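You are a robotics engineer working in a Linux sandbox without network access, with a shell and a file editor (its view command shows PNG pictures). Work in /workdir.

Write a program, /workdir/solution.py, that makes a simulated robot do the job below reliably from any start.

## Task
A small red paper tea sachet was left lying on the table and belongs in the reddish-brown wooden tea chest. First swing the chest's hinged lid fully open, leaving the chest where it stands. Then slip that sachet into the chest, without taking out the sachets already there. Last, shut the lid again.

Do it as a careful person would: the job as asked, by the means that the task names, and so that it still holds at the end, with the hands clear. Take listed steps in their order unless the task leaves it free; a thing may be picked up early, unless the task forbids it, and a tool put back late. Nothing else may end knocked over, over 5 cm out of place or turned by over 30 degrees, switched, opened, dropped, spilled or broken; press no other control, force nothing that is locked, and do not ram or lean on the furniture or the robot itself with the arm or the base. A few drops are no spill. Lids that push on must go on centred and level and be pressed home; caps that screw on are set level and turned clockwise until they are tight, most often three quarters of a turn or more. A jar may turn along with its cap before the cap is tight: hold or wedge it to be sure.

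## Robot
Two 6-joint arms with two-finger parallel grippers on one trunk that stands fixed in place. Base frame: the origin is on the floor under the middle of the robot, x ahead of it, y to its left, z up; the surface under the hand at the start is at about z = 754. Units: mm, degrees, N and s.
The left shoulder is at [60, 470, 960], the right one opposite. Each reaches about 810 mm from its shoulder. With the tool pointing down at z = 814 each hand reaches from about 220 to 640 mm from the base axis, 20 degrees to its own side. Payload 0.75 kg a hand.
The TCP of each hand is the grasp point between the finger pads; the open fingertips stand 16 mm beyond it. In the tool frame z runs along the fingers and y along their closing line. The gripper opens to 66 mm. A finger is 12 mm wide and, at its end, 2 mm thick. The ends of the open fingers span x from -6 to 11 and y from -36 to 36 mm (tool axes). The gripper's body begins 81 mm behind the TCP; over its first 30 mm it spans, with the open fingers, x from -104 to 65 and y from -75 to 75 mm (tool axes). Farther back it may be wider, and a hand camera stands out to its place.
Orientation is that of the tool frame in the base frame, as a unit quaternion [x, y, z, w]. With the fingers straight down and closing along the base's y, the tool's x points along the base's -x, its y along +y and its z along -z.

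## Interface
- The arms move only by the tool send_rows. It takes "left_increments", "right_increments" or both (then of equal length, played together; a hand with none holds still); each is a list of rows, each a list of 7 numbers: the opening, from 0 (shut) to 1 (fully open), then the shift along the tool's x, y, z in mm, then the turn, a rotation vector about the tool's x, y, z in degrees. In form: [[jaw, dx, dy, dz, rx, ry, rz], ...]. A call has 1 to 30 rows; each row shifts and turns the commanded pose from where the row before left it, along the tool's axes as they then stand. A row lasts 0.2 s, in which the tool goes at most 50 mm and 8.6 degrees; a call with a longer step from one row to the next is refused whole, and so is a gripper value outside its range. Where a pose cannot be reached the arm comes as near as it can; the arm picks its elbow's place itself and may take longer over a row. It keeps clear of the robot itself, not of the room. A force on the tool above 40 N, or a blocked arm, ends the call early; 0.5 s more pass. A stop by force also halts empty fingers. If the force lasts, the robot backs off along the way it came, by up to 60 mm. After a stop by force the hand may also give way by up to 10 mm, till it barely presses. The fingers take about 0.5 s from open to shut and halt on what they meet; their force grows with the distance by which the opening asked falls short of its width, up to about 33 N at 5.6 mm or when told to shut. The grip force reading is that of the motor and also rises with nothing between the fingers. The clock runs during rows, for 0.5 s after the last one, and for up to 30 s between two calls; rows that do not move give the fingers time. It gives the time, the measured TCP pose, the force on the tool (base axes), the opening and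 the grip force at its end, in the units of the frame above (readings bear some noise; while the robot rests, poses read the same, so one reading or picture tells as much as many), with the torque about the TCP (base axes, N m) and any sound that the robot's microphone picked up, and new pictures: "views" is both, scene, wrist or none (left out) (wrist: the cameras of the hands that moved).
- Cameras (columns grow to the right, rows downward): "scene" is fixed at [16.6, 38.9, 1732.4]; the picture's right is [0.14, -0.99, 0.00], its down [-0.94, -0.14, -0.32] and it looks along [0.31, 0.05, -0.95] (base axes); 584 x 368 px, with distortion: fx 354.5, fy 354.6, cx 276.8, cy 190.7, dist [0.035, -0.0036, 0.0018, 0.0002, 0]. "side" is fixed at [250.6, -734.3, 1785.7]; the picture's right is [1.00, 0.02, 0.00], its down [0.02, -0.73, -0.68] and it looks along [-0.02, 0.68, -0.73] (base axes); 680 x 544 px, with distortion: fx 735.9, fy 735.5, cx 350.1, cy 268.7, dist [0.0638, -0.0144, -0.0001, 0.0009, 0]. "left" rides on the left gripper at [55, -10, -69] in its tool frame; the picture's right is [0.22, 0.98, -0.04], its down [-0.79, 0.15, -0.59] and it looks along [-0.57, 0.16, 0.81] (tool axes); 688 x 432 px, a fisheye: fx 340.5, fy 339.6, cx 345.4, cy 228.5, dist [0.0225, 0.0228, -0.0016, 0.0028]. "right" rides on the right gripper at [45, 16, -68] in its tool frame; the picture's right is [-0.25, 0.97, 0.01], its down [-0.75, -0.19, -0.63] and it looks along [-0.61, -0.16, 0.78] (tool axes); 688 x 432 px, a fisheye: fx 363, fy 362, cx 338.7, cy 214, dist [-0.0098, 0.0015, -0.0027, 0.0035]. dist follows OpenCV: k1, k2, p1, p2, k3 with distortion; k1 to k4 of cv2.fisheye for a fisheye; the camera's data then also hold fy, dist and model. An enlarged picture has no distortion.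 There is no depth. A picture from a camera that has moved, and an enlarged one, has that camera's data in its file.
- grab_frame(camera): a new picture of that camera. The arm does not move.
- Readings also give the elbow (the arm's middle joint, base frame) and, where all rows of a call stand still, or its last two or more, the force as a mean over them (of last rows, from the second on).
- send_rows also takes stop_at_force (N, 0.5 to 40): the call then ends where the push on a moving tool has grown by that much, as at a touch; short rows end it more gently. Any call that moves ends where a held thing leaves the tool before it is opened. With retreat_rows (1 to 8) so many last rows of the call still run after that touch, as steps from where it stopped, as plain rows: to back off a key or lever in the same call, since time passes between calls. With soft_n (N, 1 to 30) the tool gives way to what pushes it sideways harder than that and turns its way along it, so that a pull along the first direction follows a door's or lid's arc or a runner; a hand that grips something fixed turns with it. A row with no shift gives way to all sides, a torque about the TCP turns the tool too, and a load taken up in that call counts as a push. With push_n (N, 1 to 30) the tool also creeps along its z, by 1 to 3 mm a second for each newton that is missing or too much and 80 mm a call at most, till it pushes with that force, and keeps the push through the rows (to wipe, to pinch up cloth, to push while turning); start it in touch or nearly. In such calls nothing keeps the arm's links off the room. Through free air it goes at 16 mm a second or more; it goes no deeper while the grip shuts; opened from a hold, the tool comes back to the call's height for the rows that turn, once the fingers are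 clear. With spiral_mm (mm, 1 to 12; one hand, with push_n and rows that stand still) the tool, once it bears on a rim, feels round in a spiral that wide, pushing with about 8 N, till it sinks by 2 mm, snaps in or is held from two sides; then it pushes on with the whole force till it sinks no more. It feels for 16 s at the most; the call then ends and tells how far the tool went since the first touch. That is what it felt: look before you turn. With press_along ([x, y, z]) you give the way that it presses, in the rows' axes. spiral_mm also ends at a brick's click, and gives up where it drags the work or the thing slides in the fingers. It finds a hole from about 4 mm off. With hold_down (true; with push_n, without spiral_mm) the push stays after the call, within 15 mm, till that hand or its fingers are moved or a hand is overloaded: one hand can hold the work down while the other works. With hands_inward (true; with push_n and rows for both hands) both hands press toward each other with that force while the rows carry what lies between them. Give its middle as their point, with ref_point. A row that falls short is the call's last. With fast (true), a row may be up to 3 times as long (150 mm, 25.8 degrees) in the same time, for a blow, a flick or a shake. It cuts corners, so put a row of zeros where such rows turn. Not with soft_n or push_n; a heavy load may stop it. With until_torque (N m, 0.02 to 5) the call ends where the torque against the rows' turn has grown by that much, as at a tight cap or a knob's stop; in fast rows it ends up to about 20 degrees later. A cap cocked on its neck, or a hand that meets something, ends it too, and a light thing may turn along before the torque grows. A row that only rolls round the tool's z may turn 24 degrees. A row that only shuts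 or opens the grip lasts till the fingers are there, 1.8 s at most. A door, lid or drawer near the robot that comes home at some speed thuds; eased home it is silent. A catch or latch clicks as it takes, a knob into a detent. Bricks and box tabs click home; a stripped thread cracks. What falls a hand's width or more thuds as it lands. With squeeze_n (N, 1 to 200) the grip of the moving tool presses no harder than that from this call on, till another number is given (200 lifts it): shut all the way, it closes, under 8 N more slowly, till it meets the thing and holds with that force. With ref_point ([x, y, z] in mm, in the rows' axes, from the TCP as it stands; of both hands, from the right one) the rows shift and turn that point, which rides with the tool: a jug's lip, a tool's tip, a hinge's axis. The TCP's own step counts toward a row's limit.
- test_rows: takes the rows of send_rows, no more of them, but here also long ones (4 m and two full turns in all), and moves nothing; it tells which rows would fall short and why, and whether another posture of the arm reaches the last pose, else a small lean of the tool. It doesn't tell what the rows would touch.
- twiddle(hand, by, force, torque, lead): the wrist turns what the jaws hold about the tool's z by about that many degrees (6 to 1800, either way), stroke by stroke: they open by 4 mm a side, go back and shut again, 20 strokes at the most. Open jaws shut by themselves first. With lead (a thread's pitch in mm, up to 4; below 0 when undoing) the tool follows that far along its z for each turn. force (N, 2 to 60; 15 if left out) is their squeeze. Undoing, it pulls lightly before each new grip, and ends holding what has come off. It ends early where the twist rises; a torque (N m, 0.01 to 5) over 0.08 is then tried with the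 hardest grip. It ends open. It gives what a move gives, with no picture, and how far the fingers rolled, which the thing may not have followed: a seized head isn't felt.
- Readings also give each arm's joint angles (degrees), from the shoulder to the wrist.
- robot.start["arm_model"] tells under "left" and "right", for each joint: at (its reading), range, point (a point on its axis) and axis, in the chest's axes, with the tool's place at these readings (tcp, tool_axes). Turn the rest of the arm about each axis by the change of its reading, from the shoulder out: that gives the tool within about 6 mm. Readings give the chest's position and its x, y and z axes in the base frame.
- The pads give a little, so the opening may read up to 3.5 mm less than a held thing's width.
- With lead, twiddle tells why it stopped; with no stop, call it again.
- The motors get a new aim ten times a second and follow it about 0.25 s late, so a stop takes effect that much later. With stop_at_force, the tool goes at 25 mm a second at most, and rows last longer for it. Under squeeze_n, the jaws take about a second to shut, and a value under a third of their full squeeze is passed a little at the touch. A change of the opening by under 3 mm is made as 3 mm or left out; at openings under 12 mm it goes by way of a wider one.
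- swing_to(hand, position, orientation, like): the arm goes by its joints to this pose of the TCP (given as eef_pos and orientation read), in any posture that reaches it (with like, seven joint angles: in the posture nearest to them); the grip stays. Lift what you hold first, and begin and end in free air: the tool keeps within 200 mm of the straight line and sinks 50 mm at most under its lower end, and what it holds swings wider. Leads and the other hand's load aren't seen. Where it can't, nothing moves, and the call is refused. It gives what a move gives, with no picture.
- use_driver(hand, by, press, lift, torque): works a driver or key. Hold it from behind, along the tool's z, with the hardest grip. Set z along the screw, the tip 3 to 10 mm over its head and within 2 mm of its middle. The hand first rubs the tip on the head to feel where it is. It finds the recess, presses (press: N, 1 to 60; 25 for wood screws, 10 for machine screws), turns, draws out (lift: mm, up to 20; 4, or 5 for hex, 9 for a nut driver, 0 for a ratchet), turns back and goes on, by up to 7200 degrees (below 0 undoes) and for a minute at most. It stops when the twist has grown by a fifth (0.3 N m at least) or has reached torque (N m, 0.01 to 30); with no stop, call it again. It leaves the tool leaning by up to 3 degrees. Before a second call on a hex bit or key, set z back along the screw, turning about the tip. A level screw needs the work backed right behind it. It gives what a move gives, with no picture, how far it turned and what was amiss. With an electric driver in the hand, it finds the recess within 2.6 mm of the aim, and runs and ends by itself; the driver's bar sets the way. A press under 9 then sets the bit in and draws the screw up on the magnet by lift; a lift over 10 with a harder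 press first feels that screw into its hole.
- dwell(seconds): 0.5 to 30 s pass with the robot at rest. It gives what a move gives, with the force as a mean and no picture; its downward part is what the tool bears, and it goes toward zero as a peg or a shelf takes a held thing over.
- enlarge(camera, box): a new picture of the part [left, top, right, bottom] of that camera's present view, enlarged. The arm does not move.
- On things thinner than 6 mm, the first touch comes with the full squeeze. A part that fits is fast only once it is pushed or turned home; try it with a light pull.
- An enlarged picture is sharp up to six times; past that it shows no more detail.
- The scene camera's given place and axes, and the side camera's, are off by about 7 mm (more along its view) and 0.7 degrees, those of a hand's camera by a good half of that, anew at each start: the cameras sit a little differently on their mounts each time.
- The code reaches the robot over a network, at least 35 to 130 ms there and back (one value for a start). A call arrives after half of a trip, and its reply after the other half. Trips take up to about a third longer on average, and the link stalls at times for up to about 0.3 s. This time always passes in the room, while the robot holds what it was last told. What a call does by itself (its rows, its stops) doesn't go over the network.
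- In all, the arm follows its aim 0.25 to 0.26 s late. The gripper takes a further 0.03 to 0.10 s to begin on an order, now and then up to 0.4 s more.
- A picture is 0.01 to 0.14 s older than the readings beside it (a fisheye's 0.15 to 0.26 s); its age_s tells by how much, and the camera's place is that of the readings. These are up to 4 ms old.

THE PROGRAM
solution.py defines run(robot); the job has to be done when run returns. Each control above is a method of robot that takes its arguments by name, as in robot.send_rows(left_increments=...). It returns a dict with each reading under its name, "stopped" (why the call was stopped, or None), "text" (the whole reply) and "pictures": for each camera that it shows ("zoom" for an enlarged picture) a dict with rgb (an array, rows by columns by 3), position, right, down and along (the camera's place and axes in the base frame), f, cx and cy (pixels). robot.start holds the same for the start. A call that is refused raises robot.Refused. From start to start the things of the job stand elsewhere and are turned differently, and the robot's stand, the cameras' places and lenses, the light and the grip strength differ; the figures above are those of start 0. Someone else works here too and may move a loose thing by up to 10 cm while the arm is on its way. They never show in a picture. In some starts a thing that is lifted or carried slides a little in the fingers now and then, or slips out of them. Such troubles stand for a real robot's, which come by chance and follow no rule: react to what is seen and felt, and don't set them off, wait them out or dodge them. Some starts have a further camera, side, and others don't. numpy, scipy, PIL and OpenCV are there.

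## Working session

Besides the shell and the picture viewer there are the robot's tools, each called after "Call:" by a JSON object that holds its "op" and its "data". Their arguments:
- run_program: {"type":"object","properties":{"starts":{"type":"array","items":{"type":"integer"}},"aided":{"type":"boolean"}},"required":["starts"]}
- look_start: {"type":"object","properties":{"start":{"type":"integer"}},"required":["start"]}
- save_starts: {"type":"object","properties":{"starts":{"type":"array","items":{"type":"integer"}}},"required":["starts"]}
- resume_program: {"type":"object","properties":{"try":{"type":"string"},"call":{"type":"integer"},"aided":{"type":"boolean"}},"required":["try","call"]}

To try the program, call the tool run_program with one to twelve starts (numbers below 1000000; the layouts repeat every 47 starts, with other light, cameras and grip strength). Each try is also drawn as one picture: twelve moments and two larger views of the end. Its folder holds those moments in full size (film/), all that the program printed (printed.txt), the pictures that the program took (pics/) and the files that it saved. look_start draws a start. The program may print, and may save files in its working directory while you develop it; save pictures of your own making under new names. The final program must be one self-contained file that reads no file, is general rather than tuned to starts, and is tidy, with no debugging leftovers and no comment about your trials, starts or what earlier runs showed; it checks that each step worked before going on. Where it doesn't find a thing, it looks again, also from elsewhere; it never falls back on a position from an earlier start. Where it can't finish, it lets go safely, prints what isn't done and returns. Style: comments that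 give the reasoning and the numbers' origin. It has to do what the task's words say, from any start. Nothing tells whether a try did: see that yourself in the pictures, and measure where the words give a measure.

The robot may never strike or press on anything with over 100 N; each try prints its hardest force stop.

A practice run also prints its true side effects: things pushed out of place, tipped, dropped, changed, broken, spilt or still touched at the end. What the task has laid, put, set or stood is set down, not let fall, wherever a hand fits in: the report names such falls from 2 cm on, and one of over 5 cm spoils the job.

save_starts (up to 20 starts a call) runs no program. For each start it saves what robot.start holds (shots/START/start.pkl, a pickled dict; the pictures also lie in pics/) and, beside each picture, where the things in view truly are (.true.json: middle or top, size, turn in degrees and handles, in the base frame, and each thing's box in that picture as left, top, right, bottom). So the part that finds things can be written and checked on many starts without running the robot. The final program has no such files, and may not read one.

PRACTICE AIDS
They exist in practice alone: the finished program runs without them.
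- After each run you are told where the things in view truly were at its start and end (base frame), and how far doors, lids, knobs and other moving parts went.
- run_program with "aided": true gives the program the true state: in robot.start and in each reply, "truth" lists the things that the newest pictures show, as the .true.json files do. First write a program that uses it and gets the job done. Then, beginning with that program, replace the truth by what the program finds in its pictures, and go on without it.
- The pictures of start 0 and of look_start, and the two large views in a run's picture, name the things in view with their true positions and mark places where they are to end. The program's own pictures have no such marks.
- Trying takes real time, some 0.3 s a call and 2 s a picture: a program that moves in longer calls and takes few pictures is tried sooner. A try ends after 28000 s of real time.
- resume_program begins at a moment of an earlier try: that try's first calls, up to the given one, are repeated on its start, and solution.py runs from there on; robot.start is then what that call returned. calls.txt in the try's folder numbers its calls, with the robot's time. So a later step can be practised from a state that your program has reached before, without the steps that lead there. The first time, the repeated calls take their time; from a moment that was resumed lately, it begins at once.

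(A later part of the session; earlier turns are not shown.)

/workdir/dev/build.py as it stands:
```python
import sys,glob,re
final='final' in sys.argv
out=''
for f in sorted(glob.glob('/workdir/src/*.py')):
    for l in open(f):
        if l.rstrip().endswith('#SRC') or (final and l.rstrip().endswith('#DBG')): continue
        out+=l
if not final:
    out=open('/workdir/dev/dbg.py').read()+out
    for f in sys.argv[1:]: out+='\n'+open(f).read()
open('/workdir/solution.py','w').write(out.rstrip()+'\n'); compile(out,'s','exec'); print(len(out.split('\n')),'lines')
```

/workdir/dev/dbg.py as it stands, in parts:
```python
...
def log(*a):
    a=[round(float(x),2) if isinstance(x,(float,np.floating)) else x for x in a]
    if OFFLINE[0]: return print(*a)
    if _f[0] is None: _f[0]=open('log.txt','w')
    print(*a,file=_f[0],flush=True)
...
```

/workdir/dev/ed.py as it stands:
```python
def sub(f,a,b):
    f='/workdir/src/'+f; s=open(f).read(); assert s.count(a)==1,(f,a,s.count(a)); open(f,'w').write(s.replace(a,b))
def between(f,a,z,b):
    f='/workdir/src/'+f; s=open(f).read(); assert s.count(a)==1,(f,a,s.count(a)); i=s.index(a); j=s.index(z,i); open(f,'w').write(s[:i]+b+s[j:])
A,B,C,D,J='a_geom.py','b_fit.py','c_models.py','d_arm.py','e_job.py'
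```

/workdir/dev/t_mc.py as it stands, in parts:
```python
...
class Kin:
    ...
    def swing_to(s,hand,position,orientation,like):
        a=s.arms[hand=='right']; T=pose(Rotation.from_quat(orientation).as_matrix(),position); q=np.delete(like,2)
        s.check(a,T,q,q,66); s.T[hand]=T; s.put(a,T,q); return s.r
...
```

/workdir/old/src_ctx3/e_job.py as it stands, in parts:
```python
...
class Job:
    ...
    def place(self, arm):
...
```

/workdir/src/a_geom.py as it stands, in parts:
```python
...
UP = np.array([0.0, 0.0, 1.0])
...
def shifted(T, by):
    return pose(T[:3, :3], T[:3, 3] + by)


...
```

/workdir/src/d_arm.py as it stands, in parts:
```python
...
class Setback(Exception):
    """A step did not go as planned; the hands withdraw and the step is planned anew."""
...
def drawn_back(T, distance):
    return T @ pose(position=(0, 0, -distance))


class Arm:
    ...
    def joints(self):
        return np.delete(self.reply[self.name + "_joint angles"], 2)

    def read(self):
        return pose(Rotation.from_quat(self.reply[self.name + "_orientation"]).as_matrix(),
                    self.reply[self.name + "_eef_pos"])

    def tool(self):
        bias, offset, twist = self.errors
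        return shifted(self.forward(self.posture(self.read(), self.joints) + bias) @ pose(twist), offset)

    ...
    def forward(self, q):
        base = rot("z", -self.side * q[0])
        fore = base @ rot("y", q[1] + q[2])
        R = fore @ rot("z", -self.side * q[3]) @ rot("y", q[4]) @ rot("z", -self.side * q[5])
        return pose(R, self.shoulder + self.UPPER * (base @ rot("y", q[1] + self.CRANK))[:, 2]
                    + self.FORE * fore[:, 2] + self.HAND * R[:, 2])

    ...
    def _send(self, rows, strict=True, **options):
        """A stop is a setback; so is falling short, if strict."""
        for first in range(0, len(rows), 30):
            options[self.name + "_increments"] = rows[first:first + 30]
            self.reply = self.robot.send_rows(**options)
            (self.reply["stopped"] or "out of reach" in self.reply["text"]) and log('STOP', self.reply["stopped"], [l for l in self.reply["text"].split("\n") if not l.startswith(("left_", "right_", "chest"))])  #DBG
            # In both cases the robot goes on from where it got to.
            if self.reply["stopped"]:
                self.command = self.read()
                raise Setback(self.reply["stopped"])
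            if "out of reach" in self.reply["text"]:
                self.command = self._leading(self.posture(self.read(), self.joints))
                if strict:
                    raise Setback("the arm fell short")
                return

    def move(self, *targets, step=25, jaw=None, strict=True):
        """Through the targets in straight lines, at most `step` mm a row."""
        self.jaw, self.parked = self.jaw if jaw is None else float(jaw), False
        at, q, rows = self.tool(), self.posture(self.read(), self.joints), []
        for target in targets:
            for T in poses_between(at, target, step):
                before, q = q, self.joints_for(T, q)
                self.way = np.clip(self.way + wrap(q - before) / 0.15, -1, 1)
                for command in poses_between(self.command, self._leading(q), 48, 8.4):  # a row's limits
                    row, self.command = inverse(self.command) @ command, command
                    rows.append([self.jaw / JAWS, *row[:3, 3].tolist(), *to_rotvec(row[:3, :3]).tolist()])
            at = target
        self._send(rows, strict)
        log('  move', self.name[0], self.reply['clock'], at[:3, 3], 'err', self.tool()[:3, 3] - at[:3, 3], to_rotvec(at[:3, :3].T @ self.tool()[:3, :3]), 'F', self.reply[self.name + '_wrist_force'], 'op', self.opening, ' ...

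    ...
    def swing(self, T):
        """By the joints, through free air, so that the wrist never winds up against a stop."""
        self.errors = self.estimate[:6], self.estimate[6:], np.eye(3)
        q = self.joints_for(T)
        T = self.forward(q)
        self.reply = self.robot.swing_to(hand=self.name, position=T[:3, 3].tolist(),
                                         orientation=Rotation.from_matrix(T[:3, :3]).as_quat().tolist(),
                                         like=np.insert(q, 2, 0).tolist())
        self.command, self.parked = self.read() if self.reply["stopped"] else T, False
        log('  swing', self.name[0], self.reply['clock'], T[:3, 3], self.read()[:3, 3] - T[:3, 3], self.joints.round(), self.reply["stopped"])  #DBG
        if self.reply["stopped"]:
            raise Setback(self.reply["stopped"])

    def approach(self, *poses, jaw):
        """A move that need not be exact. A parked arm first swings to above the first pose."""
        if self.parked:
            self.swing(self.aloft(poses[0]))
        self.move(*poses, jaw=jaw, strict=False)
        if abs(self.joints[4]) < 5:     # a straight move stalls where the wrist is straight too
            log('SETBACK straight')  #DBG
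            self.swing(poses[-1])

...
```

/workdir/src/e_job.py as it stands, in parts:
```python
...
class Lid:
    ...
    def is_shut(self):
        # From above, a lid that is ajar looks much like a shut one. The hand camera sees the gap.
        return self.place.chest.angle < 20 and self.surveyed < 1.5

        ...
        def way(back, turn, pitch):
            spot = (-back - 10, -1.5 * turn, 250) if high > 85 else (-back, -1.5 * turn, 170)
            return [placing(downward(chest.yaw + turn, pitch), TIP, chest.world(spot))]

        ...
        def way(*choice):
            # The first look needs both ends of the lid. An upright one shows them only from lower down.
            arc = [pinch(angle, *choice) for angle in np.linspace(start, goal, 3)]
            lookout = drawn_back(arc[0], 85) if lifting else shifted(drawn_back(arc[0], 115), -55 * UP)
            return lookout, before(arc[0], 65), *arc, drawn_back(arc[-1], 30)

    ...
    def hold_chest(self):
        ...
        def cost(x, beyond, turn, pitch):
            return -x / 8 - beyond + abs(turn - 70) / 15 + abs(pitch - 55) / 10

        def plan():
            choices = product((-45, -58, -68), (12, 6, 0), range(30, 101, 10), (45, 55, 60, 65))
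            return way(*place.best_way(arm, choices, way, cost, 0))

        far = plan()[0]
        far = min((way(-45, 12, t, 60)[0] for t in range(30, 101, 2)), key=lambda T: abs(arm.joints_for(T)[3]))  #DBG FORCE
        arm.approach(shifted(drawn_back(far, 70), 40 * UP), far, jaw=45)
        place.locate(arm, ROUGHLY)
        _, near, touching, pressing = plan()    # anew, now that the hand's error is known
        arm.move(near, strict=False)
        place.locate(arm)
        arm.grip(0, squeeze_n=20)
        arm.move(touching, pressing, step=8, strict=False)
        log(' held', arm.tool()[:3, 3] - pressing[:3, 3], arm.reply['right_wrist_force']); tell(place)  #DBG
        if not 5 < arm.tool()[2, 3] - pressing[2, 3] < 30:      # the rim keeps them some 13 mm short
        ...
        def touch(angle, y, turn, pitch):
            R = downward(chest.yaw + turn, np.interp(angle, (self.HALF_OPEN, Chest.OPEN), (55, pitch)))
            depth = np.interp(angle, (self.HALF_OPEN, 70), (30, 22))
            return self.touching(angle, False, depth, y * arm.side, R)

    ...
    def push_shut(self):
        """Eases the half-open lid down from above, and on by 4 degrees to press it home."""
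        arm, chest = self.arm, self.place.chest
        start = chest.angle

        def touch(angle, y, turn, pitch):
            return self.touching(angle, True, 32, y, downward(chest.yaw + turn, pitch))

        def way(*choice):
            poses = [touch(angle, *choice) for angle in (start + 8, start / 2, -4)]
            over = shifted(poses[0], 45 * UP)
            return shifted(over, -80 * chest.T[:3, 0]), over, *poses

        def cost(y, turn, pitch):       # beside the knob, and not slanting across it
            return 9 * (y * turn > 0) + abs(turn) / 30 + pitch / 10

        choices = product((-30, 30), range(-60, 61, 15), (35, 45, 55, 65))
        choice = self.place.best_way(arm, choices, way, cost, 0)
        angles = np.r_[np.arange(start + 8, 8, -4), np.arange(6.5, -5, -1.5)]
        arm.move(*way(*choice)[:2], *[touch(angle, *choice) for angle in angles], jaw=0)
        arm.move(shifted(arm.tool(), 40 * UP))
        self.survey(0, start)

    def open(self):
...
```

```bash
cd /workdir && dev/sm 033; for s in 26 17 60; do echo == $s; awk '/plan push_shut/{f=1} f' runs/033_start$s/log.txt | sed -e 's/  */ /g' -e 's/sachet.*//' | cut -c1-170 | head -9;  grep -B6 "plan push_shut" runs/033_start$s/log.txt | sed -e 's/  */ /g' -e 's/sachet.*//' | cut -c1-170; done; grep -h "lid" runs/0[23]*/log.txt >/dev/null; for f in runs/02[1-9]_*/log.txt runs/03*/log.txt; do echo $(echo $f | cut -d/ -f2) $(grep -m1 -A1 "plan push_shut" $f | sed -e 's/  */ /g' | tr '\n' ' ' | sed -e 's/plan push_shut left//' -e 's/move.*err//' -e 's/op.*//') $(grep TRUTH $f | tail -1 | sed -e 's/.*lid/lid/' -e 's/sachet.*//'); done | tail -60
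```

```text
13: SC1 <6> k g13 <44> <74> <92> SC92 SC92 pick:r22 a-0.7 H92 H81 H82 H67 low11 SC92 in32/1 SC93 <92> STOP(row 3: the arm can't take that pose from this posture; short by 23.0) !!straight!! k g11 <44> <0> SC0 | sh 0.66 0.91 l.87 r.83 t 190 [-2. -2. 0. -0.6] lid -0.0 sachet [454.0, -100.0, 775.0] -104.0 35 60.0
17: SC2 <0> k g14 <47> <75> <92> SC92 SC92 pick:l20 a0.3 H84 H81 H75 H85 low11 SC92 in36/1 SC92 <92> k g11 STOP(stopped in row 10 (left hand): the held thing left the ) <45> <1> SC2 | sh 0.67 0.88 l.83 r.79 r.77 r.78 t 195 [-8. 8. 0. 2.3] lid 1.8 sachet [425.0, 117.0, 774.0] 89.0 34 58.0
26: SC2 <0> k g11 <47> STOP(row 3: the arm can't take that pose from this posture; short by 23.0) !!straight!! <78> <92> SC91 SC91 pick:l9 a-0.6 H79 H84 H85 H62 low6 SC91 in26/1 SC91 <92> k g10 STOP(stopped in row 10 (left hand): the held thing left the ) <47> <1> SC4 | sh 0.57 0.8 l.87 r.77 r.74 r.81 t 197 [-4. 6. 0. 2.9] lid 2.2 sachet [473.0, 49.0, 774.0] -106.0 34 57.0
43: SC4 <8> k g12 <47> <77> <92> SC91 SC91 pick:r17 !!the sachet is no longer where it was!! SC91 pick:r20 a-0.4 H90 H65 H88 H72 low10 SC91 in26/2 SC91 <92> k g13 <47> <0> SC1 | sh 0.63 0.03 l.79 l.7 l.74 l.72 t 204 [-5. 7. 0. 1.8] lid -0.0 sachet [572.0, -49.0, 786.0] 109.0 35 63.0
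59: SC19 <17> k g13 <46> <80> <92> SC93 SC92 pick:r16 !!the sachet is no longer where it was!! SC92 pick:r8 a0.0 H90 H83 H81 H46 low10 SC93 in27/2 SC92 <92> STOP(row 8: the arm can't take that pose from this posture; short by 11.0) STOP(row 1: the arm can't take that pose from this posture; short by 18.0) !!the arm fell short!! SC93 <92> k g11 <45> <0> SC1 | sh 0.58 0.04 l.86 r.68 r.81 t 252 [2. -6. 0. -1.7] lid -0.0 sachet [526.0, -72.0, 787.0] -99.0 35 65.0
60: SC10 <6> k g13 <45> <75> <92> SC90 SC92 pick:r20 a-0.5 H96 H82 H82 H55 low10 SC90 in37/3 SC90 <92> STOP(row 3: the arm can't take that pose from this posture; short by 15.0) !!straight!! k g13 <45> <0> SC5 | sh 0.6 0.88 l.81 r.79 r.77 r.77 t 197 [0. -3. 0. 0.] lid -0.0 sachet [455.0, -102.0, 775.0] -103.0 35 60.0
68: SC13 <15> <16> k g13 <47> STOP(row 12: joint 2 at its end (1 is at the shoulder); short by 10.0) <75> <92> SC90 SC90 pick:r18 !!the sachet is no longer where it was!! SC91 pick:r20 a0.1 H90 H78 H86 H52 low11 SC91 in23/1 SC90 <92> k g11 <46> <0> SC1 | sh 0.65 0.03 l.9 r.85 t 239 [2. 1. 0. 0.] lid -0.0 sachet [592.0, -84.0, 786.0] -65.0 35 62.0
107: SC7 <6> k g13 <45> STOP(row 3: the arm can't take that pose from this posture; short by 15.0) !!straight!! <75> <92> SC92 SC92 pick:r22 a-0.2 H90 H74 H84 H60 low10 SC92 in26/1 SC92 <92> STOP(row 3: the arm can't take that pose from this posture; short by 21.0) !!straight!! k g11 <44> <0> SC2 | sh 0.66 0.92 l.83 r.79 r.82 t 199 [-1. -4. 0. 0.] lid -0.0 sachet [454.0, -104.0, 775.0] -103.0 35 60.0
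== 26
plan push_shut left 15.95 (-30, 0, 35)
 move l 189.9 [479.6 116.9 836.3] err [ 3.7 -1.9 12. ] [ 0.2 -1.6 -0.1] F [1.9, -3.0, 6.9] op 0.0 q [ 46. 31. 94. -36. 25. 58.]
 move l 191.1 [483.3 114.9 888.3] err [ 0.9 -0.5 11. ] [ 0.2 -1. -0.2] F [-0.9, 0.6, -9.6] op 0.0 q [ 46. 26. 92. -32. 30. 53.]
 move l 192.6 [410.7 170.9 927.2] err [ 1.1 -0.1 7.3] [ 0.4 -1. -0.2] F [11.3, -11.8, -2.9] op 65.9 q [ 45. 14. 99. -13. 48. 36.]
 [fit24]
 sight chest [ 7.6 -3.7 0.5] [ 0.2 1.7 -0. ] angle 1.3 share 0.83
 survey 1.3 [-0.6 0.2 -0.1 2.7 3. -2.1 2.4 -1.9 6.2] [ 7.1 2.2 -3.1] [ 1. -0.8 3. ]
 TRUTH chest moved [-4. 6. 0. 2.9] lid 2.2 
 move l 197.3 [ 419. 167.7 1040. ] err [-0.1 1.2 7. ] [ 0.5 -1.2 0.1] F [-0.3, -1.5, -8.0] op 65.9 q [ 45. 8. 85. -12. 66. 32.]
 TRUTH chest moved [-4. 5. 0. 2.4] lid 48.0 
 move r 179.1 [382. -74.5 964.9] err [-2.9 -0.2 17. ] [-0.3 -2.7 -0.4] F [7.8, 12.3, -6.0] op 0.0 q [ 50. 7. 121. -4. -14. 1.]
 move r 180.4 [ 341.4 -121.3 1040. ] err [-1.9 -2.4 14.1] [ 0.4 -2.7 -0.3] F [9.1, 11.4, -2.7] op 0.0 q [ 50. -12. 129. -8. -6. 5.]
 swing r 183.1 [ 280. -453.2 1080.8] [ 0.8 0.5 -9.1] [ 5. -26. 113. -1. 93. 4.] None
 let go
 TRUTH chest moved [-4. 6. 0. 2.9] lid 48.4 
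plan push_shut left 15.95 (-30, 0, 35)
== 17
plan push_shut left 45.53 (-30, 0, 35)
 move l 187.5 [412.4 187. 837.3] err [ 3.6 -1.7 8.5] [ 0.8 -0.8 -0.3] F [2.9, -1.8, 7.7] op 0.0 q [ 46. 20. 113. -47. 32. 87.]
 move l 188.9 [416.1 185.4 885.8] err [ 1.4 -1.9 7.1] [ 0.5 -0.8 -0.2] F [-0.3, 1.8, -8.4] op 0.0 q [ 46. 14. 111. -40. 37. 78.]
 move l 190.8 [330.4 221.2 929.6] err [0.6 0. 4.9] [ 0.7 -0.8 0. ] F [10.5, -10.2, -2.6] op 66.0 q [ 47. -0. 116. -15. 53. 58.]
 [fit24]
 sight chest [ 9.2 -0.2 1.6] [ 0.5 2. -0.1] angle 0.88 share 0.81
 survey 0.88 [ 1.2 -0.2 0. -0.7 -1.8 -2.4 -5. -1.7 -1.7] [ 4.1 1.6 -1.5] [ 0.8 -0.4 2.1]
 TRUTH chest moved [-8. 8. 0. 2.3] lid 1.8 
 move l 195.4 [ 339.7 221.7 1040. ] err [0.2 0.8 5. ] [ 0.6 -1.1 -0.2] F [1.3, 0.2, -7.4] op 66.0 q [ 47. -6. 102. -13. 72. 52.]
 TRUTH chest moved [-8. 8. 0. 2.3] lid 45.8 
 move r 176.3 [369.8 -25.6 966.5] err [-1.4 1.1 18.7] [ 0.1 -2.8 -0.8] F [8.5, 13.4, -4.3] op 0.0 q [ 50. 13. 111. -70. -16. 61.]
 move r 177.6 [ 368.4 -24.5 1040. ] err [-3. -3.1 19.7] [ 0.2 -2.6 -0.5] F [-0.8, -0.6, -6.6] op 0.0 q [ 50. 6. 106. -101. -16. 93.]
 swing r 180.6 [ 276.9 -445.9 1080.4] [ 0.7 0.3 -9.4] [ 7. -25. 112. -0. 95. 7.] None
 let go
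 TRUTH chest moved [-8. 8. 0. 2.3] lid 46.0 
plan push_shut left 45.53 (-30, 0, 35)
== 60
plan push_shut left 15.65 (30, 0, 55)
 move l 189.1 [471.2 46.9 837.8] err [ 3. -3.8 14.4] [ 0.3 -1.5 -0.2] F [4.4, -5.5, 11.4] op 0.0 q [ 59. 41. 90. -92. 39. 118.]
 move l 190.3 [474.2 43.1 892.2] err [-1.7 1.7 -4.3] [-0. 0.4 0.1] F [-0.8, 3.4, -7.2] op 0.0 q [ 59. 37. 90. -86. 39. 110.]
 move l 192.4 [384.5 36.6 935.2] err [-0.9 -0.5 -2.8] [-0.1 0.1 -0.1] F [-11.1, 19.3, -3.5] op 65.7 q [ 60. 31. 74. -20. 63. 53.]
 [fit24]
 sight chest [-5.4 1.1 -7.4] [ 0.1 -2.1 0. ] angle -0.08 share 0.83
 survey 0.0 [-0.3 0.2 0.5 2.3 -1.9 0.6 0.3 10.5 9.2] [-0.6 0.5 -3.3] [ 0.3 -0.8 -0.1]
 TRUTH chest moved [ 0. -3. 0. 0.] lid -0.0 
 move l 197.3 [ 377.8 36.8 1040. ] err [-0.6 0.1 -3.7] [-0.2 0.3 -0. ] F [-8.4, 15.4, -9.2] op 65.7 q [ 60. 29. 56. -18. 83. 47.]
 TRUTH chest moved [ 0. -2. 0. 0.] lid 43.3 
 move r 175.9 [ 388.6 -212.2 976.9] err [-1.1 -0.1 -4. ] [-0.1 0.5 0.1] F [11.2, 7.0, -1.9] op 0.0 q [ 24. -8. 135. -90. -26. 71.]
 move r 176.9 [ 387.5 -212.3 1040. ] err [ 0.6 -1. -3.4] [ 0.1 0.4 -0. ] F [-0.3, 1.1, -8.4] op 0.0 q [ 24. -14. 127. -117. -30. 101.]
 swing r 181.2 [ 273.1 -457.1 1081.2] [ 0.8 -0.3 -8.5] [ 2. -26. 113. 2. 95. 0.] None
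 let go
 TRUTH chest moved [ 0. -3. 0. 0.] lid 43.3 
plan push_shut left 15.65 (30, 0, 55)
026_start103 17.01 (30, -30, 55) [ 2.9 -1.9 10.6] [ 0.2 -1.1 -0. ] F [3.7, -2.0, 10.0] lid -0.0
026_start13 14.35 (30, -15, 55) [ 2. -3.8 10.5] [ 0.2 -1.1 0.3] F [6.1, -3.7, 10.7] lid -0.0
026_start150 lid 92.0
026_start19 15.96 (30, -15, 45) [ 2.3 -1.3 6.4] [ 0.5 -0.8 -0.1] F [3.4, -4.5, 10.4] lid -0.0
026_start44 33.9 (-30, 0, 35) [ 6.8 -1.3 14.8] [ 0.7 -1.7 -0.3] F [-1.8, 1.8, 22.8] lid -0.0
026_start56 14.99 (30, -30, 45) [ 3.1 -4.1 13.2] [ 0.5 -1.7 0.2] F [3.0, -3.5, 13.0] lid -0.0
026_start64 26.59 (-30, 0, 35) [ 6.7 -1.9 17.2] [ 0.9 -1.9 -0.5] F [-0.6, -0.6, 15.2] lid -0.0
026_start9 15.4 (30, -30, 45) [ 3.8 -3.5 14.2] [ 0.6 -1.5 -0. ] F [4.6, -3.6, 11.9] lid -0.0
027_start12 lid 92.0
027_start150 12.85 (30, -30, 45) [ 4. -4.5 16. ] [ 0.7 -1.8 0.2] F [1.2, -1.6, 13.0] lid -0.0
027_start19 15.44 (30, -30, 35) [ 2.1 -0.2 4.9] [ 0.2 -1. 0.3] F [2.7, -2.9, 11.4] lid -0.0
027_start21 14.62 (30, -45, 45) [ 2. -3.3 14.2] [ 0.4 -1.3 0.1] F [-1.7, 1.7, 14.6] lid -0.0
027_start22 28.13 (30, 0, 35) [ 4.8 -0. 10.9] [ 0.5 -1.4 0.4] F [3.0, -5.1, 18.5] lid -0.0
027_start43 16.12 (30, -30, 45) [ 4.1 -5.7 18.4] [ 1.1 -1.9 -0. ] F [4.1, -5.9, 14.9] lid -0.0
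027_start64 25.1 (-30, 0, 35) [ 3.8 -2.4 10.7] [ 0.8 -1. -0.1] F [0.5, -1.1, 7.9] lid -0.0
027_start75 26.09 (-30, 0, 35) [ 3.4 -1.7 8.4] [ 0.4 -1.1 0. ] F [-0.1, -0.6, 19.6] lid -0.0
027_start79 29.51 (-30, 0, 35) [ 6.5 -2.1 14.2] [ 1. -1.4 -0.4] F [-1.3, -0.5, 13.5] lid -0.0
027_start9 19.64 (30, -30, 55) [ 3. -3.6 14.4] [ 0.4 -1.9 0.2] F [2.9, -1.6, 12.5] lid -0.0
029_start106 lid 92.0
029_start12 10.9 (30, -15, 65) [ 2.6 -2.3 12.4] [ 0.1 -1.3 0.1] F [2.9, -1.4, 11.0] lid -0.0
029_start21 15.05 (30, -45, 45) [ 3. -3.8 15.6] [ 0.6 -1.6 0.2] F [1.2, -1.8, 13.4] lid -0.0
029_start22 29.07 (30, 0, 35) [ 4.5 -0.1 11.8] [ 0.2 -1.4 -0.2] F [0.8, -2.7, 16.3] lid -0.0
029_start43 17.5 (30, -30, 55) [ 1.4 -2.6 14.2] [ 0.8 -1.2 -0.6] F [2.3, -3.8, 5.8] lid -0.0
029_start56 13.26 (30, -30, 45) [ 3.8 -2.7 12. ] [ 0.6 -1.3 0.4] F [1.0, -0.9, 12.3] lid -0.0
029_start59 12.42 (30, -15, 65) [ 1.3 -3. 10.9] [ 0.1 -1.1 0.1] F [3.8, -2.7, 11.3] lid -0.0
029_start68 15.55 (30, -30, 55) [ 2.9 -3.3 14.2] [ 0.4 -1.4 0.2] F [1.5, -2.9, 13.8] lid -0.0
029_start79 27.06 (-30, 0, 35) [ 1.7 -0.2 6.3] [ 0.1 -0.9 -0. ] F [-1.3, 1.5, 14.5] lid -0.0
029_start83 27.6 (-30, 0, 35) [ 6.4 -2. 17. ] [ 1.2 -2. -0.4] F [-2.0, 1.0, 18.2] lid -0.0
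030_start106 17.67 (30, -15, 65) [ 1. -1.9 10.1] [ 0.1 -0.9 0.1] F [3.2, -1.5, 11.0] lid -0.0
030_start12 8.13 (30, -15, 65) [ 2.5 -1.7 9. ] [ 0.2 -0.8 0.2] F [2.1, -0.3, 10.0] lid -0.0
030_start150 15.57 (30, -30, 45) [ 3.2 -4.4 14.3] [ 0.7 -1.5 0.1] F [3.8, -4.6, 12.6] lid -0.0
030_start17 44.49 (-30, 0, 35) [ 4.4 -1.6 12. ] [ 0.5 -1.4 -0. ] F [-0.3, 2.8, 18.6] lid -0.0
030_start2 24.72 (30, 0, 35) [ 5.6 0. 13.5] [ 0.3 -1.3 -0. ] F [0.3, 0.2, 19.3] lid -0.0
030_start21 14.98 (30, -45, 45) [ 2.9 -4. 16.1] [ 0.5 -1.7 0. ] F [-0.8, -0.8, 12.4] lid -0.0
030_start22 28.94 (30, 0, 35) [ 4.1 -0.6 11.2] [ 0.2 -1.4 0.1] F [2.6, -4.2, 16.1] lid -0.0
030_start25 23.14 (-30, 0, 35) [ 1.7 -0.8 6.3] [ 0.1 -1. 0.4] F [0.4, -1.1, 13.2] lid -0.0
030_start26 23.47 (-30, 0, 35) [ 4.4 -3.3 13.8] [ 0.4 -1.8 0. ] F [2.2, -3.1, 8.9] lid -0.0
030_start6 19.75 (-30, 0, 35) [ 6.8 -0.1 16.1] [ 0.9 -1.4 -0.2] F [-0.3, -0.3, 20.6] lid -0.0
030_start8 20.63 (-30, 0, 35) [ 5.8 -2.3 15.4] [ 0.7 -1.9 -0.4] F [-3.4, 4.8, 19.6] lid 3.2
031_start13 21.12 (30, -15, 55) [ 3.7 -3.1 13.9] [ 0. -1.6 0.3] F [5.0, -4.0, 12.1] lid 3.1
031_start20 26.02 (-30, 0, 35) [1.7 0.2 5. ] [ 0.3 -0.4 0.1] F [0.3, -0.8, 12.1] lid -0.0
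031_start34 lid 92.0
031_start44 42.75 (-30, 0, 35) [11.7 -7.5 30.3] [ 2.5 -3.2 -0.8] F [5.9, -2.2, 29.2] lid 7.9
031_start55 22.92 (-30, 0, 35) [-0.7 0.6 1.4] [ 0.2 -0.3 0.3] F [0.9, -0.9, 8.1] lid -0.0
031_start8 lid 92.0
032_start13 21.09 (30, -15, 55) [ 1.7 -3.1 11.2] [ 0. -1.1 0.2] F [0.8, 1.7, 12.5] lid -0.0
032_start20 29.73 (-30, 0, 35) [ 3.3 -0.1 9. ] [ 0.5 -0.9 0. ] F [-2.1, 4.6, 14.3] lid -0.0
032_start34 43.85 (-30, 0, 35) [ 6.8 -0.4 16.7] [ 1.1 -2. -0.4] F [-4.0, 5.0, 27.2] lid -0.0
032_start44 43.22 (-30, 0, 35) [ 5.6 -1.1 14.8] [ 0.6 -1.4 0. ] F [-0.2, 0.2, 21.1] lid -0.0
032_start60 5.67 (30, -30, 65) [ 0.9 -0.3 3.5] [ 0.1 -0.4 -0. ] F [5.0, -4.5, 8.5] lid -0.0
032_start66 16.54 (30, -30, 35) [ 4.7 0.3 10. ] [ 0. -1.2 0.2] F [3.0, -2.1, 16.7] lid -0.0
032_start8 21.49 (-30, 0, 35) [ 5.1 -2.5 11.8] [ 0.8 -1.6 -0.2] F [-3.4, 4.1, 18.5] lid -0.0
033_start107 20.22 (30, -15, 55) [ 2.4 -2.8 8.7] [ 0.2 -1. 0.2] F [4.4, -2.5, 10.0] lid -0.0
033_start13 21.82 (30, -15, 55) [ 2. -2.5 9.6] [ 0.3 -1. 0.3] F [2.8, -2.9, 9.9] lid -0.0
033_start17 45.53 (-30, 0, 35) [ 3.6 -1.7 8.5] [ 0.8 -0.8 -0.3] F [2.9, -1.8, 7.7] lid 1.8
033_start26 15.95 (-30, 0, 35) [ 3.7 -1.9 12. ] [ 0.2 -1.6 -0.1] F [1.9, -3.0, 6.9] lid 2.2
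033_start43 17.79 (30, -30, 45) [ 4.4 -5.5 18.5] [ 1. -2.2 0. ] F [3.2, -4.0, 14.5] lid -0.0
033_start59 13.15 (30, -15, 65) [ 2.9 -3.4 14.9] [ 0.1 -1.8 0.2] F [1.3, -1.3, 12.1] lid -0.0
033_start60 15.65 (30, 0, 55) [ 3. -3.8 14.4] [ 0.3 -1.5 -0.2] F [4.4, -5.5, 11.4] lid -0.0
033_start68 16.14 (30, -30, 55) [ 3. -3.2 16.4] [ 0.6 -1.5 0. ] F [-2.6, 6.4, 15.8] lid -0.0
```

```bash
cd /workdir && grep -h "^STOP stopped" runs/033_start26/log.txt | cut -c1-900; for f in runs/02[1-9]_*/log.txt runs/03*/log.txt; do t=$(grep TRUTH $f | tail -1 | sed -e 's/.*lid//' -e 's/sachet.*//'); [ "$t" = " -0.0 " ] && grep "sight chest" $f | tail -1 | sed 's/.*angle //; s/ share.*//'; done | sort -g | tr '\n' ' '; echo; grep -B4 -A6 "STOP None" runs/033_start59/log.txt | sed -e 's/  */ /g' -e 's/sachet.*//' | cut -c1-170 | head -14;  grep -B2 -A6 "STOP None" runs/033_start68/log.txt | sed -e 's/  */ /g' -e 's/sachet.*//' | cut -c1-170 | head -9; grep -B2 -A4 "SETBACK straight" runs/033_start13/log.txt | sed -e 's/  */ /g' | cut -c1-170
```

```text
STOP stopped in row 10 (left hand): the held thing left the tool; the commanded pose is now the measured one ['clock: 167.4', "left joints allow a turn about the tool's z of: [310.0, -40.0]", 'stopped in row 10 (left hand): the held thing left the tool; the commanded pose is now the measured one']
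-0.88 -0.83 -0.81 -0.81 -0.72 -0.72 -0.72 -0.71 -0.68 -0.68 -0.68 -0.67 -0.66 -0.65 -0.64 -0.64 -0.61 -0.61 -0.6 -0.59 -0.57 -0.57 -0.56 -0.56 -0.55 -0.54 -0.53 -0.53 -0.53 -0.53 -0.52 -0.52 -0.52 -0.51 -0.51 -0.5 -0.5 -0.49 -0.49 -0.48 -0.48 -0.46 -0.45 -0.45 -0.45 -0.45 -0.44 -0.43 -0.42 -0.42 -0.41 -0.41 -0.4 -0.38 -0.36 -0.36 -0.36 -0.33 -0.19 -0.15 -0.13 -0.13 -0.13 -0.13 -0.13 -0.1 -0.09 -0.08 -0.08 -0.08 -0.07 -0.06 -0.06 -0.05 -0.05 -0.04 -0.03 -0.02 -0.02 -0.01 -0.01 -0.01 -0.01 0.0 0.01 0.01 0.02 0.03 0.03 0.04 0.04 0.04 
 move r 167.9 [ 509.4 -109.6 797.5] err [ 2.4 4. 14.5] [-0. -1.7 -0.9] F [0.4, 0.9, 14.6] op 0.0 q [ 30. 39. 101. -60. -29. 40.]
 held [ 2.4 4. 14.5] [0.4, 0.9, 14.6]
 TRUTH chest moved [ 2. -5. 0. -1.7] lid 92.0 
plan turn_by_knob left 6.08 (30, 85)
STOP None ['clock: 170.5', "left hand out of reach, approached as far as the arm can: row 8 (row 8: the arm can't take that pose from this posture; short by 11.0 mm and 4
 move l 170.5 [598.4 95.9 938.4] err [-67.1 -4.6 37.3] [-4.5 26.7 -3.7] F [-1.9, -1.3, 2.6] op 44.9 q [ 40. 22. 95. -67. 6. 73.]
 [fit24]
 sight chest [-0.4 1. -3.5] [-0.8 -1.4 0.1] angle 92.0 share 0.85
STOP None ['clock: 172.8', "left hand out of reach, approached as far as the arm can: row 1 (row 1: the arm can't take that pose from this posture; short by 18.0 mm and 4
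 move r 175.6 [ 458.1 -200. 983.5] err [-0. 1.2 -3.9] [-0.4 0.4 -0.3] F [14.4, 7.5, -3.4] op 0.0 q [ 21. 5. 117. -101. -34. 78.]
 move r 176.6 [ 458.1 -198.8 1040. ] err [-1. -0.8 -4.1] [-0. 0.4 -0.2] F [-2.0, 1.3, -8.2] op 0.0 q [ 21. 0. 111. -116. -38. 96.]
 swing r 180.1 [ 280.3 -447.7 1086. ] [ 4.1 0.1 -3.9] [ 3. -26. 111. 3. 94. 1.] None
 let go
 TRUTH chest moved [ 2. -5. 0. -1.7] lid 92.0 
plan hold_chest right 13.64 (-45, 12, 40, 55)
 swing r 49.8 [ 488.5 -241. 1045.2] [-0.1 -2. -7.8] [ 9. 40. 52. 56. 112. -106.] None
STOP None ['clock: 52.8', 'right hand out of reach, approached as far as the arm can: row 12 (row 12: joint 2 at its end (1 is at the shoulder); short by 10.0 mm and 0.0 
 move r 52.8 [ 657.6 -168.3 888.3] err [-88.9 -30. -18.9] [-0.5 0.2 1.3] F [27.2, 5.3, -6.3] op 44.8 q [ 13. 72. 21. 57. 109. -105.]
 [fit06]
 sight chest [ 0.5 -2.6 -4.5] [-0.3 -0.3 -0.3] angle 45.73 share 0.73
plan hold_chest right 5.66 (-45, 12, 30, 55)
 move r 58.3 [ 630.3 -124.9 833.2] err [-0.3 1.9 22.4] [ 0.2 -1.2 -0.3] F [16.6, 6.0, -8.8] op 44.8 q [ 26. 44. 79. 78. 25. -95.]
 [fit07]
STOP None ['clock: 135.5', "right hand out of reach, approached as far as the arm can: row 3 (row 3: the arm can't take that pose from this posture; short by 23.0 mm and 
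 move r 135.5 [ 404.2 -176.2 886.4] err [-89.4 -77.6 119.3] [0.7 0.8 0.1] F [-8.7, -7.3, -1.2] op 45.4 q [ 40. -29. 148. 24. 2. -24.]
SETBACK straight
 swing r 137.3 [ 408.1 -176.5 885.3] [-4.2 -3.7 -5.5] [ 40. 13. 136. -3. -28. 2.] None
 [fit19]
 sight chest [-3.2 0.4 -1.7] [-0. -0.5 -0.4] angle 92.0 share 0.72
plan hold_chest right 33.52 (-45, 12, 70, 55)
```

```bash
cd /workdir/dev && cat > /tmp/e6.py <<'E'
import sys; sys.path.insert(0,'/workdir/dev')
from ed import *
between(D,"            # In both cases the robot goes on","    def move(self",'''            trouble = self.reply["stopped"]
            if trouble or "out of reach" in self.reply["text"]:
                # The robot goes on from where it gave up, but the soft arm may rest a centimetre
                # from there. A swing to where it rests makes the commanded pose known again.
                self.command = self.read()
                with suppress(self.robot.Refused):
                    self._swing(self.command, self.joints)
                    log('  resync', self.reply['clock'], self.read()[:3, 3] - self.command[:3, 3], self.reply["stopped"])  #DBG
                if trouble or strict:
                    raise Setback(trouble or "the arm fell short")
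                return

    def _swing(self, T, q):
        self.reply = self.robot.swing_to(hand=self.name, position=T[:3, 3].tolist(),
                                         orientation=Rotation.from_matrix(T[:3, :3]).as_quat().tolist(),
                                         like=np.insert(q, 2, 0).tolist())
        self.command = self.read() if self.reply["stopped"] else T

''')
between(D,"        T = self.forward(q)\n        self.reply = self.robot.swing_to","        log('  swing'",'''        self._swing(self.forward(q), q)
        self.parked = False
''')
sub(D,"if abs(self.joints[4]) < 5:","if abs(self.joints[4]) < 8:")
between(J,"        far = min((way(-45","        arm.approach(shifted(drawn_back(far","")
sub(J,'''        # From above, a lid that is ajar looks much like a shut one. The hand camera sees the gap.
        return self.place.chest.angle < 20 and self.surveyed < 1.5''','''        # From above, a lid that is ajar looks much like a shut one. The hand camera sees the gap,
        # which is a millimetre wide at 0.35 degrees.
        return self.place.chest.angle < 20 and self.surveyed < 0.35''')
sub(J,'''from above, and on by 4 degrees to press it home."""''','''from above, and presses on till it gives no more."""''')
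sub(J,'''jaw=0)
        arm.move(shifted(arm.tool(), 40 * UP))
''','''jaw=0)
        for angle in range(-6, -15, -2):    # 4 mm each
            height = arm.tool()[2, 3]
            arm.move(touch(angle, *choice))
            if arm.tool()[2, 3] > height - 1.5:
                break
        arm.move(shifted(arm.tool(), 40 * UP))
''')
sub(J,"np.arange(6.5, -5, -1.5)","np.arange(7, -3, -1.5)")
sub(J,"range(-6, -15, -2)","range(-4, -13, -2)")
E
python3 /tmp/e6.py; cd ..; python3 dev/build.py; grep -n -A12 "def swing" src/d_arm.py
```

```text
1584 lines
219:    def swing(self, T):
220-        """By the joints, through free air, so that the wrist never winds up against a stop."""
221-        self.errors = self.estimate[:6], self.estimate[6:], np.eye(3)
222-        q = self.joints_for(T)
223-        self._swing(self.forward(q), q)
224-        self.parked = False
225-        log('  swing', self.name[0], self.reply['clock'], T[:3, 3], self.read()[:3, 3] - T[:3, 3], self.joints.round(), self.reply["stopped"])  #DBG
226-        if self.reply["stopped"]:
227-            raise Setback(self.reply["stopped"])
228-
229-    def approach(self, *poses, jaw):
230-        """A move that need not be exact. A parked arm first swings to above the first pose."""
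231-        if self.parked:
```

Call:
{"op": "run_program", "data": {"starts": [26,17,73,64,59,55], "aided": true}}

```text
start 26: the program ran to its end; ended at 210 s after 186 calls; force stops 0; side effects: none; picture: runs/034_start26/film.png
truly, at the start (base frame, mm): tea chest lid middle [542.0, 135.0, 815.0], turned to -0.0 degrees (shut 0.0, open 92.0); tea sachet middle [355.0, -1.0, 750.0], turned 88.0 degrees; napkin middle [283.0, -296.0, 749.0], its own corners [[341.0, -207.0, 748.0], [341.0, -208.0, 750.0], [314.0, -395.0, 749.0], [316.0, -395.0, 748.0]], 52% lying open; tea chest middle [542.0, 135.0, 769.0], turned -108.0 degrees; fork middle [409.0, -276.0, 754.0], turned -112.0 degrees
truly, at the end (base frame, mm): tea chest lid middle [544.0, 131.0, 815.0], turned to -0.0 degrees (shut 0.0, open 92.0); tea sachet middle [475.0, 45.0, 774.0], turned 71.0 degrees; napkin middle [283.0, -296.0, 749.0], its own corners [[341.0, -207.0, 748.0], [341.0, -208.0, 750.0], [314.0, -395.0, 749.0], [316.0, -395.0, 748.0]], 52% lying open; fork middle [409.0, -276.0, 754.0], turned -112.0 degrees; bread plate middle [543.0, -344.0, 758.0], turned 115.0 degrees
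truly, parts that move: tea chest lid turns from 0 (shut) to 92 (open) degrees: -0 at the start, -0 to 92 on the way, -0 at the end
Setback while trying to put the sachet into the chest: the sachet is no longer where it was
Done: the sachet is in the chest and the lid is shut.

start 17: the program ran to its end; ended at 207 s after 185 calls; force stops 0; side effects: none; picture: runs/034_start17/film.png
truly, at the start (base frame, mm): tea chest lid middle [474.0, 217.0, 817.0], turned to -0.0 degrees (shut 0.0, open 92.0); tea sachet middle [253.0, 76.0, 750.0], turned 56.0 degrees; tea chest middle [474.0, 217.0, 769.0], turned -93.0 degrees; napkin middle [241.0, -316.0, 748.0], its own corners [[295.0, -224.0, 748.0], [294.0, -225.0, 749.0], [276.0, -413.0, 749.0], [278.0, -413.0, 748.0]], 52% lying open
truly, at the end (base frame, mm): tea chest lid middle [470.0, 226.0, 817.0], turned to -0.0 degrees (shut 0.0, open 92.0); tea sachet middle [427.0, 118.0, 774.0], turned 88.0 degrees; napkin middle [241.0, -316.0, 748.0], its own corners [[295.0, -224.0, 748.0], [294.0, -225.0, 749.0], [276.0, -413.0, 749.0], [278.0, -413.0, 748.0]], 52% lying open; fork middle [373.0, -314.0, 754.0], turned -82.0 degrees; tea chest middle [471.0, 226.0, 769.0], turned -92.0 degrees; bread plate middle [536.0, -290.0, 758.0], turned 63.0 degrees
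truly, parts that move: tea chest lid turns from 0 (shut) to 92 (open) degrees: -0 at the start, -0 to 92 on the way, -0 at the end
Setback while trying to put the sachet into the chest: the sachet is no longer where it was
Done: the sachet is in the chest and the lid is shut.

start 73: the program ran to its end; ended at 218 s after 172 calls; force stops 0; side effects: none; picture: runs/034_start73/film.png
truly, at the start (base frame, mm): tea chest lid middle [542.0, 135.0, 815.0], turned to -0.0 degrees (shut 0.0, open 92.0); tea sachet middle [355.0, -1.0, 750.0], turned 88.0 degrees; napkin middle [283.0, -296.0, 749.0], its own corners [[341.0, -207.0, 748.0], [341.0, -208.0, 750.0], [314.0, -395.0, 749.0], [316.0, -395.0, 748.0]], 52% lying open; fork middle [409.0, -276.0, 754.0], turned -112.0 degrees; tea chest middle [542.0, 135.0, 769.0], turned -108.0 degrees
truly, at the end (base frame, mm): tea chest lid middle [532.0, 137.0, 815.0], turned to -0.0 degrees (shut 0.0, open 92.0); tea sachet middle [471.0, 47.0, 774.0], turned -104.0 degrees; napkin middle [283.0, -296.0, 749.0], its own corners [[341.0, -207.0, 748.0], [341.0, -208.0, 750.0], [314.0, -395.0, 749.0], [316.0, -395.0, 748.0]], 52% lying open; fork middle [409.0, -276.0, 754.0], turned -112.0 degrees; bread plate middle [543.0, -344.0, 758.0], turned 115.0 degrees
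truly, parts that move: tea chest lid turns from 0 (shut) to 92 (open) degrees: -0 at the start, -0 to 92 on the way, -0 at the end
Done: the sachet is in the chest and the lid is shut.

start 64: the program ran to its end; ended at 192 s after 170 calls; force stops 0; side effects: none; picture: runs/034_start64/film.png
truly, at the start (base frame, mm): tea chest lid middle [474.0, 217.0, 817.0], turned to -0.0 degrees (shut 0.0, open 92.0); tea sachet middle [253.0, 76.0, 750.0], turned 56.0 degrees; tea chest middle [474.0, 217.0, 769.0], turned -93.0 degrees; napkin middle [241.0, -316.0, 748.0], its own corners [[295.0, -224.0, 748.0], [294.0, -225.0, 749.0], [276.0, -413.0, 749.0], [278.0, -413.0, 748.0]], 52% lying open
truly, at the end (base frame, mm): tea chest lid middle [470.0, 221.0, 817.0], turned to -0.0 degrees (shut 0.0, open 92.0); tea sachet middle [430.0, 112.0, 774.0], turned 90.0 degrees; napkin middle [241.0, -316.0, 748.0], its own corners [[295.0, -224.0, 748.0], [294.0, -225.0, 749.0], [276.0, -413.0, 749.0], [278.0, -413.0, 748.0]], 52% lying open; fork middle [373.0, -314.0, 754.0], turned -82.0 degrees; tea chest middle [470.0, 221.0, 769.0], turned -90.0 degrees; bread plate middle [536.0, -290.0, 758.0], turned 63.0 degrees
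truly, parts that move: tea chest lid turns from 0 (shut) to 92 (open) degrees: -0 at the start, -0 to 92 on the way, -0 at the end
Done: the sachet is in the chest and the lid is shut.

start 59: the program ran to its end; ended at 198 s after 171 calls; force stops 0; side effects: none; picture: runs/034_start59/film.png
truly, at the start (base frame, mm): tea chest lid middle [597.0, 40.0, 858.0], turned to 17.1 degrees (shut 0.0, open 92.0); tea sachet middle [414.0, -132.0, 760.0], turned -23.0 degrees; tea sachet middle [525.0, 11.0, 796.0], turned -97.0 degrees; tea sachet middle [535.0, 87.0, 796.0], turned -97.0 degrees; tea sachet middle [545.0, 165.0, 796.0], turned -97.0 degrees; tea sachet middle [551.0, 164.0, 796.0], turned -97.0 degrees; tea sachet middle [558.0, 162.0, 796.0], turned -97.0 degrees; tea sachet middle [564.0, 161.0, 796.0], turned -97.0 degrees
truly, at the end (base frame, mm): tea chest lid middle [588.0, 38.0, 834.0], turned to -0.0 degrees (shut 0.0, open 92.0); tea sachet middle [530.0, -71.0, 787.0], turned -99.0 degrees; napkin middle [373.0, -384.0, 758.0], its own corners [[421.0, -289.0, 758.0], [420.0, -290.0, 759.0], [414.0, -478.0, 758.0], [417.0, -478.0, 758.0]], 52% lying open; fork middle [496.0, -385.0, 763.0], turned -103.0 degrees
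truly, parts that move: tea chest lid turns from 0 (shut) to 92 (open) degrees: 17.1 at the start, -0 to 92 on the way, -0 at the end
Done: the sachet is in the chest and the lid is shut.

start 55: the program ran to its end; ended at 185 s after 173 calls; force stops 0; side effects: none; picture: runs/034_start55/film.png
truly, at the start (base frame, mm): tea chest lid middle [489.0, 326.0, 826.0], turned to 12.4 degrees (shut 0.0, open 92.0); tea sachet middle [353.0, 129.0, 744.0], turned -61.0 degrees; fork middle [420.0, -226.0, 748.0], turned -98.0 degrees; tea sachet middle [434.0, 361.0, 776.0], turned -91.0 degrees; napkin middle [304.0, -236.0, 742.0], its own corners [[348.0, -140.0, 742.0], [348.0, -141.0, 743.0], [348.0, -329.0, 743.0], [350.0, -329.0, 742.0]], 52% lying open; tea sachet middle [435.0, 431.0, 776.0], turned -91.0 degrees; tea sachet middle [432.0, 293.0, 776.0], turned -91.0 degrees; tea chest middle [482.0, 326.0, 763.0], turned -91.0 degrees; bread plate middle [584.0, -180.0, 752.0], turned 76.0 degrees
truly, at the end (base frame, mm): tea chest lid middle [478.0, 318.0, 810.0], turned to -0.0 degrees (shut 0.0, open 92.0); tea sachet middle [439.0, 211.0, 768.0], turned -91.0 degrees; tea chest middle [479.0, 318.0, 763.0], turned -91.0 degrees; napkin middle [304.0, -236.0, 742.0], its own corners [[348.0, -140.0, 742.0], [348.0, -141.0, 743.0], [348.0, -329.0, 743.0], [350.0, -329.0, 742.0]], 52% lying open; fork middle [420.0, -226.0, 748.0], turned -98.0 degrees
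truly, parts that move: tea chest lid turns from 0 (shut) to 92 (open) degrees: 12.4 at the start, -0 to 92 on the way, -0 at the end
Done: the sachet is in the chest and the lid is shut.
```

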